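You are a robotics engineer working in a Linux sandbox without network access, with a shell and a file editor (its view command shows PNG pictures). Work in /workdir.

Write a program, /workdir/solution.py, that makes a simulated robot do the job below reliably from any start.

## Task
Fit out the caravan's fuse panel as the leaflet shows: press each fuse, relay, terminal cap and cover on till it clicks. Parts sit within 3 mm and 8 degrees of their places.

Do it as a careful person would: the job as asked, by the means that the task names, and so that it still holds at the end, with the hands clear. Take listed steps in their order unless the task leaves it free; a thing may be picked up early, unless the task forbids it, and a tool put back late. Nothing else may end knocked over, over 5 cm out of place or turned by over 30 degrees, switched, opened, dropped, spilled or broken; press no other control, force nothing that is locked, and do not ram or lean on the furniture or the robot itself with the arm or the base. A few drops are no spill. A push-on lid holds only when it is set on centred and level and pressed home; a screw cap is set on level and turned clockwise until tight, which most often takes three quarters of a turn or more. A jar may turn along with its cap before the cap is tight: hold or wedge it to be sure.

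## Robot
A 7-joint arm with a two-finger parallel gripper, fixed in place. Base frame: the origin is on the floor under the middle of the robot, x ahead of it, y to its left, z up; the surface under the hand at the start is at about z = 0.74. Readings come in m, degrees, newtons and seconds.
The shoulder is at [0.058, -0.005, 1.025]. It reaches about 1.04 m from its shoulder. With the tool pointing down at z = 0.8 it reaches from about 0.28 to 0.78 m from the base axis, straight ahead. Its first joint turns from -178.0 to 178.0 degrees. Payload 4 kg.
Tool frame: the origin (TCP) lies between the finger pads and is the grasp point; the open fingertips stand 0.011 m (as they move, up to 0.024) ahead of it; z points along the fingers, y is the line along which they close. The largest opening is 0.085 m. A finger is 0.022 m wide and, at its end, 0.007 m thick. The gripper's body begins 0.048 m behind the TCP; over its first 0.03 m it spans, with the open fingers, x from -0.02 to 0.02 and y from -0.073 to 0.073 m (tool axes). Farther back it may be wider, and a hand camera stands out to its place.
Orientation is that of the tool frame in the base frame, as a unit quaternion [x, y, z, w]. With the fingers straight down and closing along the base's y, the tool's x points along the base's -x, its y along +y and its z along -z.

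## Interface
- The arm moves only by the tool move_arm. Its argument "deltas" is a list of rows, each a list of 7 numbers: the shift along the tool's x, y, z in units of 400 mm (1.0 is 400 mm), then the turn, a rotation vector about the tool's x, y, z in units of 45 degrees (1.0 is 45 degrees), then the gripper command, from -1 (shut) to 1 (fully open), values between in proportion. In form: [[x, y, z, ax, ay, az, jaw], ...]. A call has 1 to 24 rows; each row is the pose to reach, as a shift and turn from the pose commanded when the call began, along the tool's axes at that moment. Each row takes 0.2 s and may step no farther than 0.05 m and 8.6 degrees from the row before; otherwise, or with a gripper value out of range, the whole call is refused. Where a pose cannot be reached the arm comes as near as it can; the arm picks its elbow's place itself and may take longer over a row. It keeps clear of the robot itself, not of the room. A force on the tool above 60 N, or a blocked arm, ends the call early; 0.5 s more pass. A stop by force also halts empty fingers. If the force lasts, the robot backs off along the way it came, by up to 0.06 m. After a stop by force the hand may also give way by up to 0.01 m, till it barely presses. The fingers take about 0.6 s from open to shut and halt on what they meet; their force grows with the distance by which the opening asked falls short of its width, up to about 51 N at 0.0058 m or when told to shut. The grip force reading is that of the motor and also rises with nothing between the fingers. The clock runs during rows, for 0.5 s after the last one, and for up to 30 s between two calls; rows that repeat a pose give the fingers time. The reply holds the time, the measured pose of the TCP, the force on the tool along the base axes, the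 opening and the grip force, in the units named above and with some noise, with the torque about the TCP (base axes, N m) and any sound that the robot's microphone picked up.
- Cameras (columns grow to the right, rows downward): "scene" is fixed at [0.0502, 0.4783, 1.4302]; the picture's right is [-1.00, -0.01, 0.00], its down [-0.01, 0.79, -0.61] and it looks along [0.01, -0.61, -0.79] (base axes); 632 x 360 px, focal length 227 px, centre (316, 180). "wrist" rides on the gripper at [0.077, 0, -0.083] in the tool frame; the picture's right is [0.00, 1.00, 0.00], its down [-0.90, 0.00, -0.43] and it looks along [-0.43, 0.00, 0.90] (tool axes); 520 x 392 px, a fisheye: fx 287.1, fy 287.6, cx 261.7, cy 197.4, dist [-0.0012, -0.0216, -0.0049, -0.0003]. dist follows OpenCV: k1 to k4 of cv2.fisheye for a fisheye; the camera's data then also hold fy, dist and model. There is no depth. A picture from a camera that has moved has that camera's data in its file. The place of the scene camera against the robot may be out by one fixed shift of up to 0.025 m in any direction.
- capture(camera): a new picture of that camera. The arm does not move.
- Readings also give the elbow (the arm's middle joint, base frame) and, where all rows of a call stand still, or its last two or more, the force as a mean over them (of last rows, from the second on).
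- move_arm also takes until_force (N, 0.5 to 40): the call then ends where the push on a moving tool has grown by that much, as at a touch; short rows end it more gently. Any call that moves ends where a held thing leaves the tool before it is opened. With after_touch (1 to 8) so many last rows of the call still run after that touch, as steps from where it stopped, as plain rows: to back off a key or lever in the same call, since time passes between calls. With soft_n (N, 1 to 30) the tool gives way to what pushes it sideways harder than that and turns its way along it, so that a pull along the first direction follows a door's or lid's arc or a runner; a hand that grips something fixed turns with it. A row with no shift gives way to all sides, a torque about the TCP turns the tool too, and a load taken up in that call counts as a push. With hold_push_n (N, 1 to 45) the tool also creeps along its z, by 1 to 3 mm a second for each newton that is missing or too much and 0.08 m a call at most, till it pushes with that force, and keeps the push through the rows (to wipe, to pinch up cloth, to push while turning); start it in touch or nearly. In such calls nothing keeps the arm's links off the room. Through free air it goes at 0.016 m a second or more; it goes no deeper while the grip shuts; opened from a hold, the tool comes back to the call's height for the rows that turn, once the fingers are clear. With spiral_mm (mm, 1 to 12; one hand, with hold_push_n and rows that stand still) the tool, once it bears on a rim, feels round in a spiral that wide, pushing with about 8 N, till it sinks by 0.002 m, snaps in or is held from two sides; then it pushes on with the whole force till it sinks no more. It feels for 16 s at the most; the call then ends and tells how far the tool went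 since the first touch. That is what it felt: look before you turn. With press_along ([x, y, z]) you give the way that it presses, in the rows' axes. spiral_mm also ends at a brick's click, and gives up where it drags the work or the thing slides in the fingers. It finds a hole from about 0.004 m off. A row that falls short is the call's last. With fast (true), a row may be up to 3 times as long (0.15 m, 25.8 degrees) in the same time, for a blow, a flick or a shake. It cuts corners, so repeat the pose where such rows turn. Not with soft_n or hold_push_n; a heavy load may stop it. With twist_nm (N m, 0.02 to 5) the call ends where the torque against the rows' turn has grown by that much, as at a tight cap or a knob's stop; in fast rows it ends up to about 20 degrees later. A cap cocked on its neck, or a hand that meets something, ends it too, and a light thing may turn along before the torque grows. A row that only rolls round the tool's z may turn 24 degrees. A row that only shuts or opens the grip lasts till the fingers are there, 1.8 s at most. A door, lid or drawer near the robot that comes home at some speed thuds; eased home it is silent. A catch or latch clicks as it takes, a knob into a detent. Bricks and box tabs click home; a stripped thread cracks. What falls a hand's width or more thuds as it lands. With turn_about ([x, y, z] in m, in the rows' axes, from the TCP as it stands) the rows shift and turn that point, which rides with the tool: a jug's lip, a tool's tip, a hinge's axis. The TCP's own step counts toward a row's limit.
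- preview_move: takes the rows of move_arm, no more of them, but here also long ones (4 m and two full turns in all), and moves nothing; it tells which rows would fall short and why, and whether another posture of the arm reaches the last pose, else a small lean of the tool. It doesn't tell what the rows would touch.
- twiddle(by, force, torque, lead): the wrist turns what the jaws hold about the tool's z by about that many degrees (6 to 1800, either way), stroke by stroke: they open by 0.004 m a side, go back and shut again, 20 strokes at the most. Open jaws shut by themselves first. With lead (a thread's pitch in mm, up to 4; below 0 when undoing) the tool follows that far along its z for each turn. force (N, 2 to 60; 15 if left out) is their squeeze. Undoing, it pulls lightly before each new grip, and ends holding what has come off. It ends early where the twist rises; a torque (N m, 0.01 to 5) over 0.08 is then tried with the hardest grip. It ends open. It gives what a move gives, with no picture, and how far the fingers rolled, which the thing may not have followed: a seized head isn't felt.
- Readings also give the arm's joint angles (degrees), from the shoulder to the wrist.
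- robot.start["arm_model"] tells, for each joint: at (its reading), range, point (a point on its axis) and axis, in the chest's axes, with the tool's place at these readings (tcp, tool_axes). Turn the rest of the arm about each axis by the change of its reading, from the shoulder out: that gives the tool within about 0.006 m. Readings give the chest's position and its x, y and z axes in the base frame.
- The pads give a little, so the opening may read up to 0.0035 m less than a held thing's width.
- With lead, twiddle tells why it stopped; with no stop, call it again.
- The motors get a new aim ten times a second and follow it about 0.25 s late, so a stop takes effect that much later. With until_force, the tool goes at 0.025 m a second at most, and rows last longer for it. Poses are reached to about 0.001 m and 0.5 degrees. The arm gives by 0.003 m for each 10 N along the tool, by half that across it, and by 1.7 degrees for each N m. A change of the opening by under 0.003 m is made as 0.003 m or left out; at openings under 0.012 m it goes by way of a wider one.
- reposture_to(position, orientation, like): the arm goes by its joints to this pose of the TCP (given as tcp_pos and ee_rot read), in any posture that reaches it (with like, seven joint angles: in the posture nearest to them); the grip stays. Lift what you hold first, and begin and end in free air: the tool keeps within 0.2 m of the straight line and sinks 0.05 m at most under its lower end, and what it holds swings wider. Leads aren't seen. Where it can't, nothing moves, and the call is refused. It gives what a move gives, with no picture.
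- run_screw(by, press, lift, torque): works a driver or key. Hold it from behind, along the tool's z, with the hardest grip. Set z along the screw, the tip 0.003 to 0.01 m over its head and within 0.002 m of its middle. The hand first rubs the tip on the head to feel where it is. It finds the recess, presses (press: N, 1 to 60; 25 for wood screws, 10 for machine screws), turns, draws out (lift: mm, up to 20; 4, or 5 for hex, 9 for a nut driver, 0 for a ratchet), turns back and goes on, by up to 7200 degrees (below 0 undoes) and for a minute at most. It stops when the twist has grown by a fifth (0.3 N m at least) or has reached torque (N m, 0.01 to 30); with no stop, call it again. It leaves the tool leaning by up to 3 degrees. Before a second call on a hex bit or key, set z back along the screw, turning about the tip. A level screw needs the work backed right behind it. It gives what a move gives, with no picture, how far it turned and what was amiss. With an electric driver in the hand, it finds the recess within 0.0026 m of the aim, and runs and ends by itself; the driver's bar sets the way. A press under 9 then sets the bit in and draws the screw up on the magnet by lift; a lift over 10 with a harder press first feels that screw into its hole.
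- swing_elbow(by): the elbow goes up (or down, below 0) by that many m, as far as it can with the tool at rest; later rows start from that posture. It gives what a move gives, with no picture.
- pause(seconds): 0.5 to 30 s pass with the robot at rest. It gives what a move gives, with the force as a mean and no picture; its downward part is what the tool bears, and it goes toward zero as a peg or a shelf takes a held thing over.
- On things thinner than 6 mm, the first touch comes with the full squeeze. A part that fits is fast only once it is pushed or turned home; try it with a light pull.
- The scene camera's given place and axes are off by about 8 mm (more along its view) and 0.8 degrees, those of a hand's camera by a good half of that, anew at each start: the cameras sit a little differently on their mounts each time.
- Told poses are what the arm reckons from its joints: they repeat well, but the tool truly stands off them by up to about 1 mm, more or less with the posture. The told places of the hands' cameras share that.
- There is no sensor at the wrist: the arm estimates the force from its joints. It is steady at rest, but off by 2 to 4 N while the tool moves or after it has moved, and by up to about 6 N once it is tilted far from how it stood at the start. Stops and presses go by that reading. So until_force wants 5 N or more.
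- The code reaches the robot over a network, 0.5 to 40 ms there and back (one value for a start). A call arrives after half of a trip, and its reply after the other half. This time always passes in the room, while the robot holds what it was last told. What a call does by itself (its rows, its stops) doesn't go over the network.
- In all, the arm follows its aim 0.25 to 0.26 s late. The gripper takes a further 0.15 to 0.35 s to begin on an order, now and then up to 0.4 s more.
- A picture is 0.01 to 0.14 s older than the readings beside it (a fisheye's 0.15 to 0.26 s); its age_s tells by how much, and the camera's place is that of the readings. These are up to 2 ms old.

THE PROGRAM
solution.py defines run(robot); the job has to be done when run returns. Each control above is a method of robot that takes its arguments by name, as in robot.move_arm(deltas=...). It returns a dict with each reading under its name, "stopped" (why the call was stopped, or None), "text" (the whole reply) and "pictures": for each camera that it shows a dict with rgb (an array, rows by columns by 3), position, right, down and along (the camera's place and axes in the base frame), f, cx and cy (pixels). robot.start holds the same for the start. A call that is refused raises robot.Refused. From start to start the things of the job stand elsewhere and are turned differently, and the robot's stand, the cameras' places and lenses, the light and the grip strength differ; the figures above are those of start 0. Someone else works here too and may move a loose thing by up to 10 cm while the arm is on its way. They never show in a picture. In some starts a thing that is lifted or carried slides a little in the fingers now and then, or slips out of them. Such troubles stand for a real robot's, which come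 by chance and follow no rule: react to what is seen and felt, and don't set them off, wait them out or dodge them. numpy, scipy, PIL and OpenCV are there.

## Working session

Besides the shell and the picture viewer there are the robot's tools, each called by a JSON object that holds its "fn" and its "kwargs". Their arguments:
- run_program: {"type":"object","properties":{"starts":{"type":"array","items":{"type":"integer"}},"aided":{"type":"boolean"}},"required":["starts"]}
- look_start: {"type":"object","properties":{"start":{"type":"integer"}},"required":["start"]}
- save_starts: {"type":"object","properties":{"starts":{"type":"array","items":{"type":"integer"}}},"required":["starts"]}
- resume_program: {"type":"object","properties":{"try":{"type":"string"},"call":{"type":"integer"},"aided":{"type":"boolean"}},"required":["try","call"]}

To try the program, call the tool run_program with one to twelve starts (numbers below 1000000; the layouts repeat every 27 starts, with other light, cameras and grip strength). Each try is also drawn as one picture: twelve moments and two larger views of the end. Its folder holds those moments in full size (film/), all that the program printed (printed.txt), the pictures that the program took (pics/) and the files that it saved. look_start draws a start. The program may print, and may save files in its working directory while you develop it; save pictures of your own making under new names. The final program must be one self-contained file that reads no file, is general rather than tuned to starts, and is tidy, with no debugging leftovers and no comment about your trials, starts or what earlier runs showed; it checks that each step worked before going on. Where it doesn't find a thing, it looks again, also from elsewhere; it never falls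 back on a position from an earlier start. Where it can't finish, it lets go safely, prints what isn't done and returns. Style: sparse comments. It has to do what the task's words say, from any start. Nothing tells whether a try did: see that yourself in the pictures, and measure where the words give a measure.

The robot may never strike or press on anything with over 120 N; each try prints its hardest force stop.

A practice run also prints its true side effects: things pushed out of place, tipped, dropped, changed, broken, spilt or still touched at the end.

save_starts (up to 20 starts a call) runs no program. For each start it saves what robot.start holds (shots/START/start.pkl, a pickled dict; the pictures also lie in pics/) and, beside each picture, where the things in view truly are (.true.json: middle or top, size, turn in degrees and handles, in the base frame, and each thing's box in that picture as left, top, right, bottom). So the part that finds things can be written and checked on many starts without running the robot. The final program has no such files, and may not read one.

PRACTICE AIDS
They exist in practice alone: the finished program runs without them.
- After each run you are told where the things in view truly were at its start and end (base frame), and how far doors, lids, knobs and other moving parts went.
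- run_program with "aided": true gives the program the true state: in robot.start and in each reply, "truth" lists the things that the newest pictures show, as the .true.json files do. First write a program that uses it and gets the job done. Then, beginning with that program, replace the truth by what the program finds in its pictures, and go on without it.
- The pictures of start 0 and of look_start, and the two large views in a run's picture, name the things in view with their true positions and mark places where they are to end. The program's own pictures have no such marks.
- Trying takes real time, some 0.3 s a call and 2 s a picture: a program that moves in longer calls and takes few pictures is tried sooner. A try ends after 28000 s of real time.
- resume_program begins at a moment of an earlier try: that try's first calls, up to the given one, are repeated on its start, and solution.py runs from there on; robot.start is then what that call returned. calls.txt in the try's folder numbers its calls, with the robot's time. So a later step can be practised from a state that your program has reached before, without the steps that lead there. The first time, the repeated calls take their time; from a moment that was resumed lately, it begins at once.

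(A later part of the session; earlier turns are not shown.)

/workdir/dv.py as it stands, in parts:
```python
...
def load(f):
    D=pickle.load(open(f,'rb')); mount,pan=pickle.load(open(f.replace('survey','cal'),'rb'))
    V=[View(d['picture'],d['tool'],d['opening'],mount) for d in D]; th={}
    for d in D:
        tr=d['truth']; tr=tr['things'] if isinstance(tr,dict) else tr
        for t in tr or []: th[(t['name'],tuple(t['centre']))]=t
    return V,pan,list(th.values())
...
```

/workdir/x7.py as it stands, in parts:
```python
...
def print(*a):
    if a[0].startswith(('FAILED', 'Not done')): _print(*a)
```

View /workdir/v/a.png

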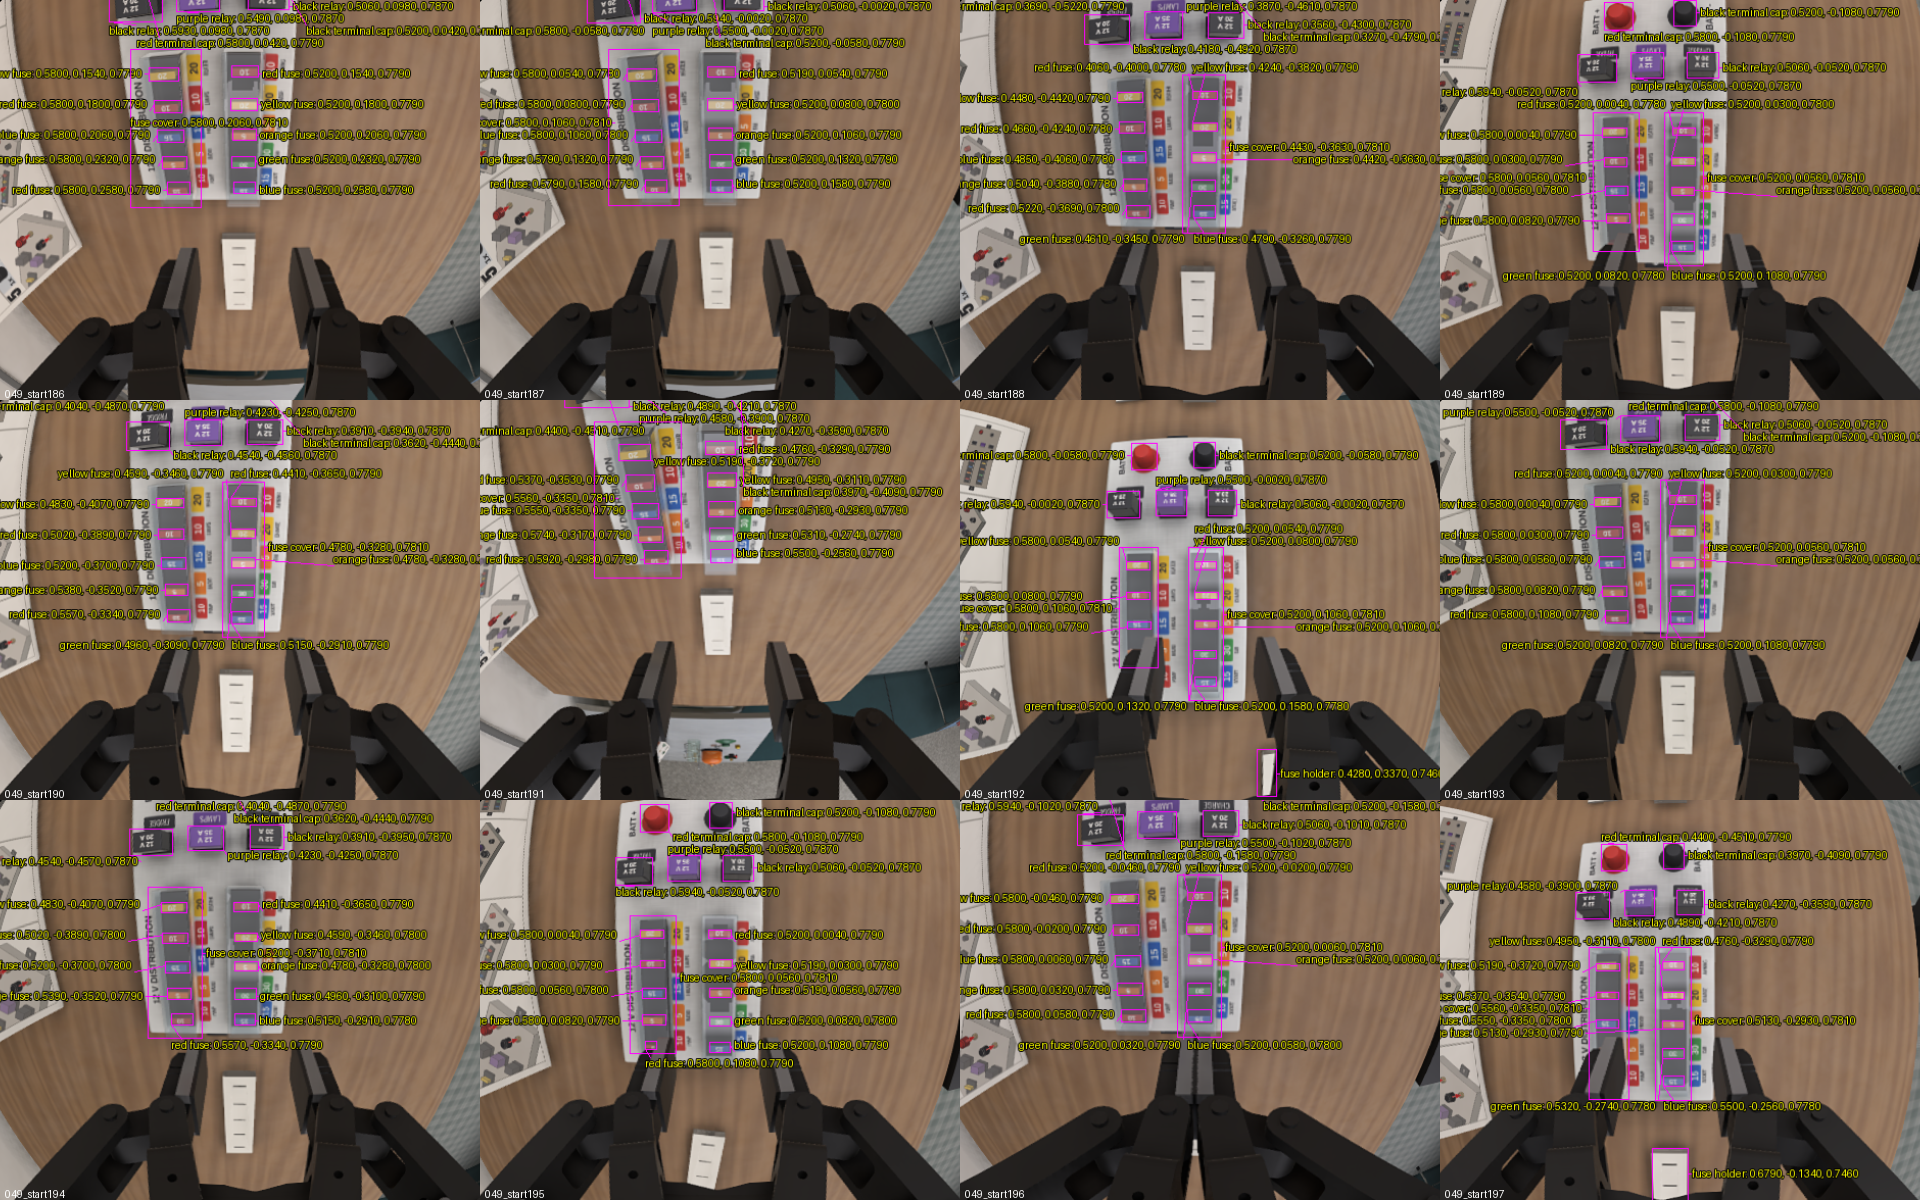

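```bash
cd /workdir && ls runs/049_start192/pics | tail -4; ls runs/049_start196/film | tail -4; python3 - <<'EOF'
from PIL import Image, ImageDraw
import glob
W=Image.new('RGB',(3*520,3*392))
for r,s in enumerate((192,197,196)):
    fs=sorted(glob.glob(f'runs/049_start{s}/pics/*wrist*.png'),key=lambda f:int(f.split('/')[-1].split('_')[0]))
    fm=sorted(glob.glob(f'runs/049_start{s}/film/*wrist*'))
    print(s,len(fs),fm[-2:])
    import json,numpy as np
    # pictures taken from high up near the end: the look over the panel before the covers
    hi=[f for f in fs[-16:] if json.load(open(f[:-4]+'.json'))['position'][2]>0.96]
    for c,f in enumerate((hi[:2]+[fm[-1] if fm else fs[-1]])[:3]):
        im=Image.open(f).convert('RGB').resize((520,392)); ImageDraw.Draw(im).text((5,5),f[5:],fill=(255,0,0)); W.paste(im,(c*520,r*392))
W.save('v/a.png')
EOF
```

```text
771_wrist.json
771_wrist.png
774_wrist.json
774_wrist.png
08_565s.png
09_739s.png
10_822s.png
11_932s.png
192 93 []
197 85 []
196 81 []
```

View /workdir/v/a.png

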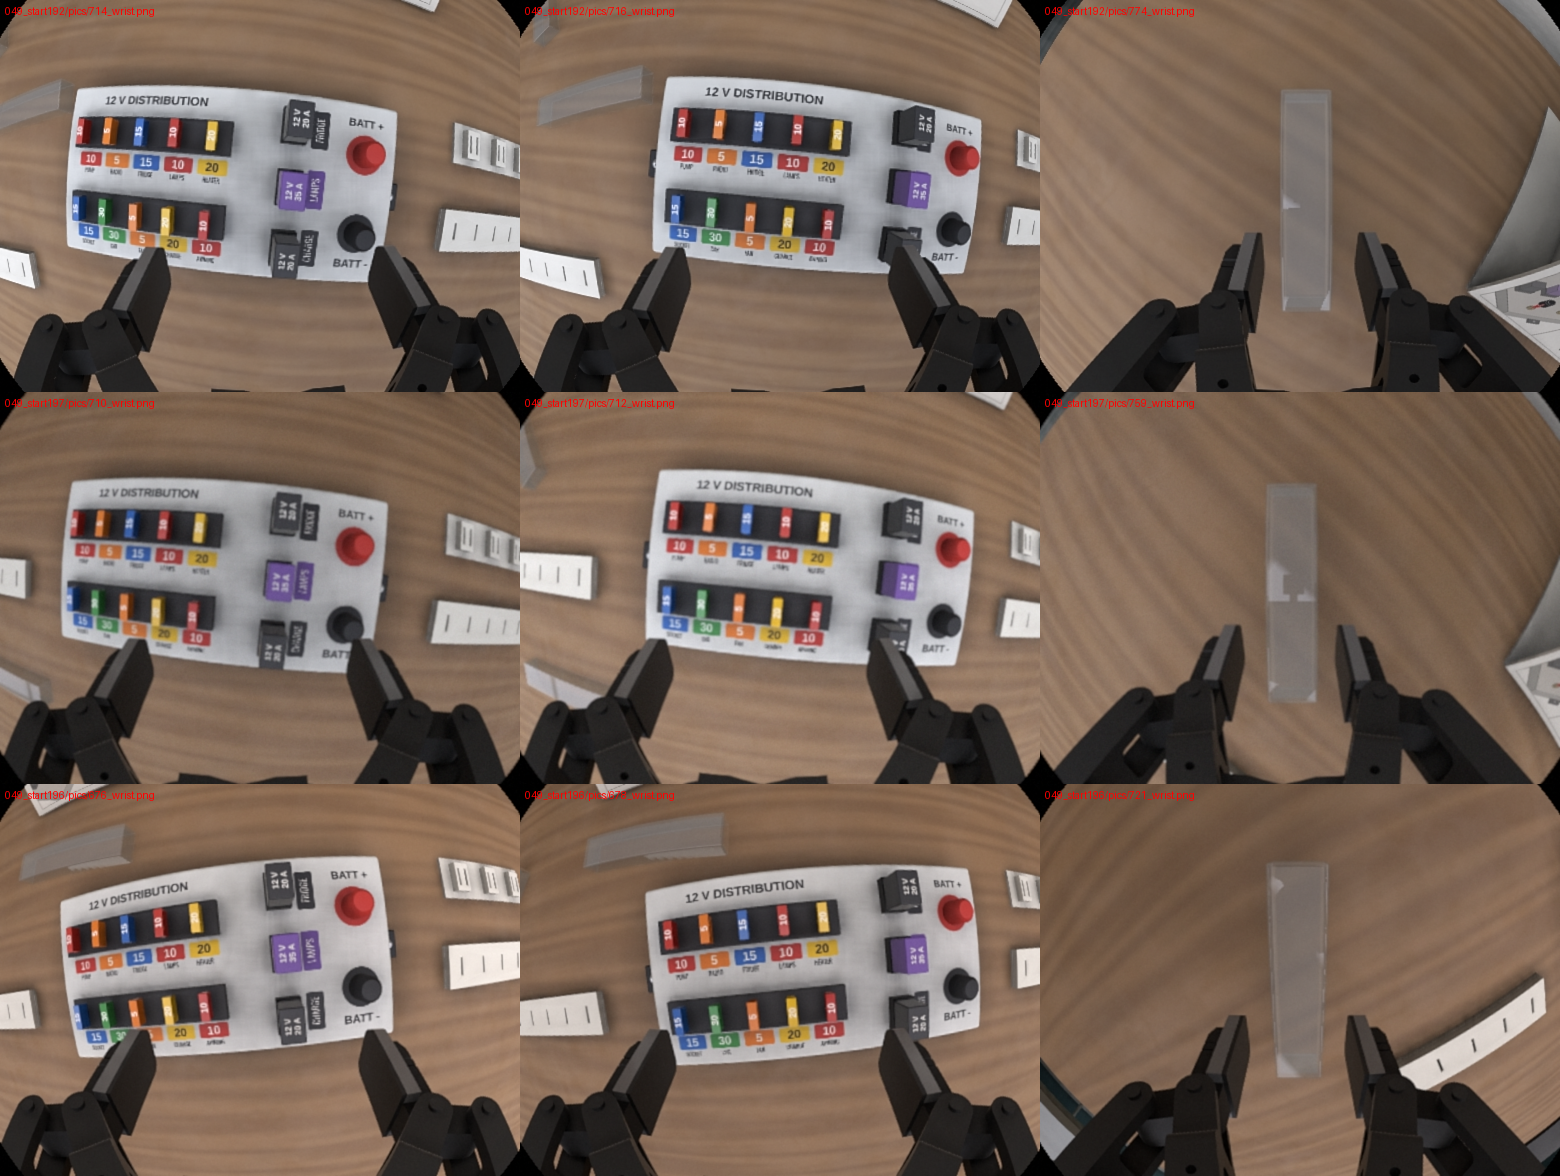

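```bash
cd /workdir && tail -42 runs/049_start196/calls.txt | tr '\n' ';'; echo; grep -v "^    t[0-9]\|ended early\|picture" runs/045_start146/log.txt | tail -24 | cut -c1-110
```

```text
655 886.1 s move_arm;656 886.8 s move_arm;657 887.5 s move_arm;658 888.2 s move_arm;659 889.3 s move_arm;660 890.4 s move_arm;661 891.5 s move_arm;662 895.3 s move_arm;663 896.2 s move_arm;664 896.5 s capture;665 897.4 s move_arm;666 897.8 s capture;667 899.1 s move_arm;668 901.4 s move_arm;669 901.8 s capture;670 902.7 s move_arm;671 904.4 s move_arm;672 905.5 s move_arm;673 906.8 s move_arm;674 909.7 s move_arm;675 910.6 s move_arm;676 912.4 s move_arm;677 913.1 s move_arm;678 913.8 s move_arm;679 914.5 s move_arm;680 915.3 s move_arm;681 916.0 s move_arm;682 916.7 s move_arm;683 917.4 s move_arm;684 918.3 s move_arm;685 919.8 s move_arm;686 921.6 s move_arm;687 922.9 s move_arm;688 924.5 s move_arm;689 925.2 s move_arm;690 926.0 s move_arm;691 926.7 s move_arm;692 927.4 s move_arm;693 928.1 s move_arm;694 929.0 s move_arm;695 930.0 s move_arm;696 931.9 s move_arm;
     press [ 0.4 -0.5 -0.4] [-0.9 -2.2 19.5]
  END cover of the back row height 0 clicks 1
SEAT cover of the front row 923.7
   seen clear fuse cover at [0.3884 0.1804 0.7525] yaw 92.3 up [0. 0. 1.] q 0.95 n 18061
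   seen clear fuse cover at [0.3887 0.18   0.7525] yaw 92.3 up [0. 0. 1.] q 0.95 n 34752
   refit clear fuse cover at [0.3886 0.1808 0.7525] yaw 92.4 up [0. 0. 1.] q 0.97 n 11650 moved [-0.0363  0.79
  grasp fuse cover direct cost 0.5 axis 1 lean 0 roll -116 [0.3887 0.18   0.7726] 0.041 False
   height at grasp 0.1154
   held [[-1.0, 0.0, 6e-05, -0.00088], [0.0, 1.0, -0.0, 0.0], [-6e-05, -0.0, -1.0, 0.0327], [0.0, 0.0, 0.0, 1.
   touched -6 over the mouth [ 0.1 -0.4  1.2]
     slide [0. 0. 0.] [ 0.1 -0.2  0.9]
     press [ 0.  -0.1  0.8] [-0.3  1.1 11.2]
     press [ 0.  -0.1  0.8] [-0.1  1.6 15.1]
     press [ 0.  -0.2  0.7] [ 0.9  1.3 18.4]
     press [ 0.  -0.4  0.2] [-0.3  0.9 22.1]
     press [ 0.1 -0.4 -1.6] [ 1.2 -0.4 23.6]
     press [ 0.  -0.4 -3.9] [ 1.6 -1.  23.7]
   top felt 0.6
     press [-0.1 -0.1  0.4] [ 1.5 -1.8  7.3]
     press [-0.2 -0.1  0.1] [ 2.3 -0.1 13.5]
     press [-0.2  0.   0. ] [ 0.6 -0.6 18.4]
     press [-0.1 -0.1 -0.1] [ 1.2  0.3 21.5]
     press [ 0.1  0.1 -1. ] [ 3.3 -1.4 25.3]
  END cover of the front row height -1 clicks 1
```

```bash
cd /workdir && cat > solution.py <<'EOF'
def run(robot):
    s = robot.start
    print({k: s.get(k) for k in ('time_s', 'tcp_pos', 'wrist_force', 'heard', 'stopped')})
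EOF
```

```text
(no output)
```

{"fn": "resume_program", "kwargs": {"try": "049_start196", "call": 693}}

```text
start 196: the program ran to its end; ended at 928 s after 0 calls; force stops 1, the hardest at 60 N; side effects: fus cover1 is still touched; picture: runs/050_start196/film.png
truly, at the start (base frame, m): red fuse middle [0.44, -0.164, 0.743], turned 133.0 degrees; orange fuse middle [0.555, 0.137, 0.743], turned 95.0 degrees; red fuse middle [0.766, 0.227, 0.743], turned 86.0 degrees; yellow fuse middle [0.708, -0.184, 0.743], turned 108.0 degrees; blue fuse middle [0.489, -0.544, 0.743], turned 58.0 degrees; green fuse middle [0.649, 0.24, 0.743], turned 134.0 degrees; orange fuse middle [0.695, -0.505, 0.743], turned -157.0 degrees; yellow fuse middle [0.438, 0.059, 0.743], turned -163.0 degrees; red fuse middle [0.378, -0.121, 0.743], turned 91.0 degrees; black relay middle [0.566, -0.582, 0.748], turned -108.0 degrees; purple relay middle [0.635, -0.09, 0.748], turned 81.0 degrees; black relay middle [0.629, -0.212, 0.748], turned -88.0 degrees; red terminal cap middle [0.737, -0.353, 0.751], turned -132.0 degrees; black terminal cap middle [0.369, -0.507, 0.751], turned -21.0 degrees; fuse cover middle [0.648, 0.321, 0.752], turned -32.0 degrees; fuse cover middle [0.668, 0.086, 0.752], turned -96.0 degrees
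truly, at the end (base frame, m): red fuse middle [0.58, -0.02, 0.779], turned -90.0 degrees; orange fuse middle [0.58, 0.032, 0.779], turned -90.0 degrees; blue fuse middle [0.58, 0.006, 0.779], turned -90.0 degrees; red fuse middle [0.58, 0.058, 0.779], turned -90.0 degrees; yellow fuse middle [0.52, -0.02, 0.779], turned -90.0 degrees; orange fuse middle [0.52, 0.006, 0.779], turned -90.0 degrees; yellow fuse middle [0.58, -0.046, 0.779], turned -90.0 degrees; red fuse middle [0.52, -0.046, 0.779], turned -90.0 degrees; black relay middle [0.506, -0.101, 0.787], turned -90.0 degrees; purple relay middle [0.55, -0.102, 0.787], turned -90.0 degrees; black relay middle [0.594, -0.102, 0.787], turned -90.0 degrees; red terminal cap middle [0.58, -0.158, 0.779], turned -167.0 degrees; black terminal cap middle [0.52, -0.158, 0.779], turned 15.0 degrees; fuse cover middle [0.52, 0.006, 0.781], turned -90.0 degrees; fuse cover middle [0.58, 0.006, 0.781], turned -90.0 degrees; fuse holder middle [0.525, 0.235, 0.746], turned -90.0 degrees
{'time_s': 928.1, 'tcp_pos': [0.5201, 0.0064, 0.8165], 'wrist_force': [-1.4, -0.9, 25.9], 'heard': 'snap', 'stopped': None}
```

```bash
cd /workdir && cp final_049.py solution.py && md5sum solution.py runs/049_start196/solution.py
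```

```text
57520e080e5f30460ce3acdfce09be78  solution.py
57520e080e5f30460ce3acdfce09be78  runs/049_start196/solution.py
```

```bash
cd /workdir && grep -h -B3 -A2 "above 60\|60 N\|exceed" runs/044_start133/log.txt | cut -c1-200 | head -12; python3 - <<'EOF'
import numpy as np
L=[l.split() for l in open('/workdir/runs/049_start196/calls.txt')]
t=np.array([float(l[1]) for l in L]); d=np.diff(t,prepend=0).round(1)
# ends of press sequences: three or more short calls, then what follows
i=0
while i<len(d)-4:
    j=i
    while j<len(d) and 0.65<d[j]<0.85: j+=1
    if j-i>=3: print(L[i][0],'-',L[j-1][0],t[j-1],d[j:j+4].tolist(),end=' | ')
    i=j+1
EOF
```

```text
     press [ 0.7 -1.5  3.5] [-1.8  1.1 22.8]
    t172.8 [0.5792, 0.1314, 0.8146] F[-3.5, 1.0, 27.1] w0.0 g33.8 q[30, 47, 29, 86, -26, 54, -84]  
     press [ 0.5 -1.6  3. ] [-3.5  1.  27.1]
    t173.7 [0.58, 0.131, 0.8115] F[0.8, 0.7, 1.5] w0.0 g33.6 q[30, 47, 29, 86, -26, 54, -84] snap stopped in row 1: the force on the tool passed its limit at 60 N (the 
    ended early: joints allow a turn about the tool's z of: [110.0, -320.0] 
     press [ 0.9 -0.8 -0.1] [0.8 0.7 1.5]
58 - 67 106.1 [1.1, 1.1, 0.9, 0.8] | 98 - 113 167.5 [0.9, 0.7, 1.5, 0.9] | 120 - 122 176.7 [0.9, 0.9, 3.6, 0.7] | 152 - 159 228.0 [0.9, 1.1, 1.0, 2.7] | 187 - 195 277.2 [0.9, 1.5, 0.9, 3.1] | 223 - 229 324.5 [1.0, 1.1, 0.9, 1.3] | 235 - 237 332.5 [1.1, 0.9, 3.0, 0.7] | 267 - 273 385.4 [0.9, 0.9, 0.8, 3.6] | 302 - 312 439.8 [1.1, 0.9, 0.9, 3.1] | 317 - 319 448.1 [2.3, 0.3, 1.1, 0.3] | 345 - 356 501.4 [0.9, 1.2, 0.9, 0.8] | 385 - 391 553.7 [0.9, 1.1, 0.9, 2.6] | 408 - 414 584.9 [1.0, 1.1, 0.9, 0.8] | 446 - 462 641.0 [1.1, 1.1, 1.2, 1.3] | 494 - 509 710.7 [1.1, 1.2, 1.2, 3.7] | 538 - 541 757.2 [0.9, 0.7, 0.7, 0.7] | 543 - 549 763.1 [1.1, 1.1, 1.2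, 2.3] | 569 - 575 791.0 [0.9, 1.1, 1.1, 1.1] | 581 - 585 800.7 [0.9, 0.9, 2.5, 0.8] | 602 - 610 828.4 [0.9, 1.1, 1.1, 1.2] | 616 - 621 838.8 [1.2, 1.0, 3.0, 0.3] | 655 - 658 888.2 [1.1, 1.1, 1.1, 3.8] | 677 - 683 917.4 [0.9, 1.5, 1.8, 1.3] | 689 - 693 928.1 [0.9, 1.0, 1.9] | 
```

```bash
cd /workdir && cat > solution.py <<'EOF'
def run(robot):
    s = robot.start
    print({k: s.get(k) for k in ('time_s', 'tcp_pos', 'wrist_force', 'grip_width', 'heard', 'stopped')})
EOF
```

```text
(no output)
```

{"fn": "resume_program", "kwargs": {"try": "049_start196", "call": 114}}

```text
start 196: the program ran to its end; ended at 168 s after 0 calls; force stops 1, the hardest at 60 N; side effects: fus radio is still touched; picture: runs/051_start196/film.png
truly, at the start (base frame, m): red fuse middle [0.44, -0.164, 0.743], turned 133.0 degrees; orange fuse middle [0.555, 0.137, 0.743], turned 95.0 degrees; red fuse middle [0.766, 0.227, 0.743], turned 86.0 degrees; yellow fuse middle [0.708, -0.184, 0.743], turned 108.0 degrees; blue fuse middle [0.489, -0.544, 0.743], turned 58.0 degrees; green fuse middle [0.649, 0.24, 0.743], turned 134.0 degrees; orange fuse middle [0.695, -0.505, 0.743], turned -157.0 degrees; yellow fuse middle [0.438, 0.059, 0.743], turned -163.0 degrees; red fuse middle [0.378, -0.121, 0.743], turned 91.0 degrees; black relay middle [0.566, -0.582, 0.748], turned -108.0 degrees; purple relay middle [0.635, -0.09, 0.748], turned 81.0 degrees; black relay middle [0.629, -0.212, 0.748], turned -88.0 degrees; red terminal cap middle [0.737, -0.353, 0.751], turned -132.0 degrees; black terminal cap middle [0.369, -0.507, 0.751], turned -21.0 degrees; fuse cover middle [0.648, 0.321, 0.752], turned -32.0 degrees; fuse cover middle [0.668,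 0.086, 0.752], turned -96.0 degrees
truly, at the end (base frame, m): orange fuse middle [0.58, 0.032, 0.78], turned -90.0 degrees; blue fuse middle [0.679, -0.082, 0.743], turned -119.0 degrees; red fuse middle [0.58, 0.058, 0.779], turned -90.0 degrees; green fuse middle [0.649, 0.24, 0.743], turned 134.0 degrees; yellow fuse middle [0.438, 0.059, 0.743], turned -163.0 degrees; purple relay middle [0.635, -0.09, 0.748], turned 81.0 degrees; fuse cover middle [0.648, 0.321, 0.752], turned -32.0 degrees; fuse cover middle [0.668, 0.086, 0.752], turned -96.0 degrees; fuse holder middle [0.525, 0.235, 0.746], turned -90.0 degrees; fuse panel leaflet middle [0.845, -0.056, 0.873], turned -90.0 degrees; relay holder middle [0.61, -0.33, 0.747], turned -90.0 degrees; fuse holder middle [0.525, -0.335, 0.746], turned -90.0 degrees
{'time_s': 168.4, 'tcp_pos': [0.5801, 0.0152, 0.802], 'wrist_force': [2.5, 0.2, 0.4], 'grip_width': 0.0193, 'heard': None, 'stopped': 'stopped in row 1: the force on the tool passed its limit at 60 N (the readings are from after the stop); the commanded pose is now the measured one'}
```

```bash
cd /workdir && cp final_049.py solution.py && md5sum solution.py runs/049_start196/solution.py
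```

```text
57520e080e5f30460ce3acdfce09be78  solution.py
57520e080e5f30460ce3acdfce09be78  runs/049_start196/solution.py
```

```bash
cd /workdir && cmp solution.py runs/049_start186/solution.py && echo "solution.py is the file of run 049" && grep -n "^import\|^from" solution.py && grep -c "open(\|truth\|DBG" solution.py; grep -l slipped runs/049_start*/printed.txt | wc -l
```

```text
solution.py is the file of run 049
2:import heapq
3:import itertools
4:import time
6:import cv2
7:import numpy as np
8:from scipy.optimize import least_squares
9:from scipy.spatial import ConvexHull
10:from scipy.spatial.transform import Rotation
0
4
```

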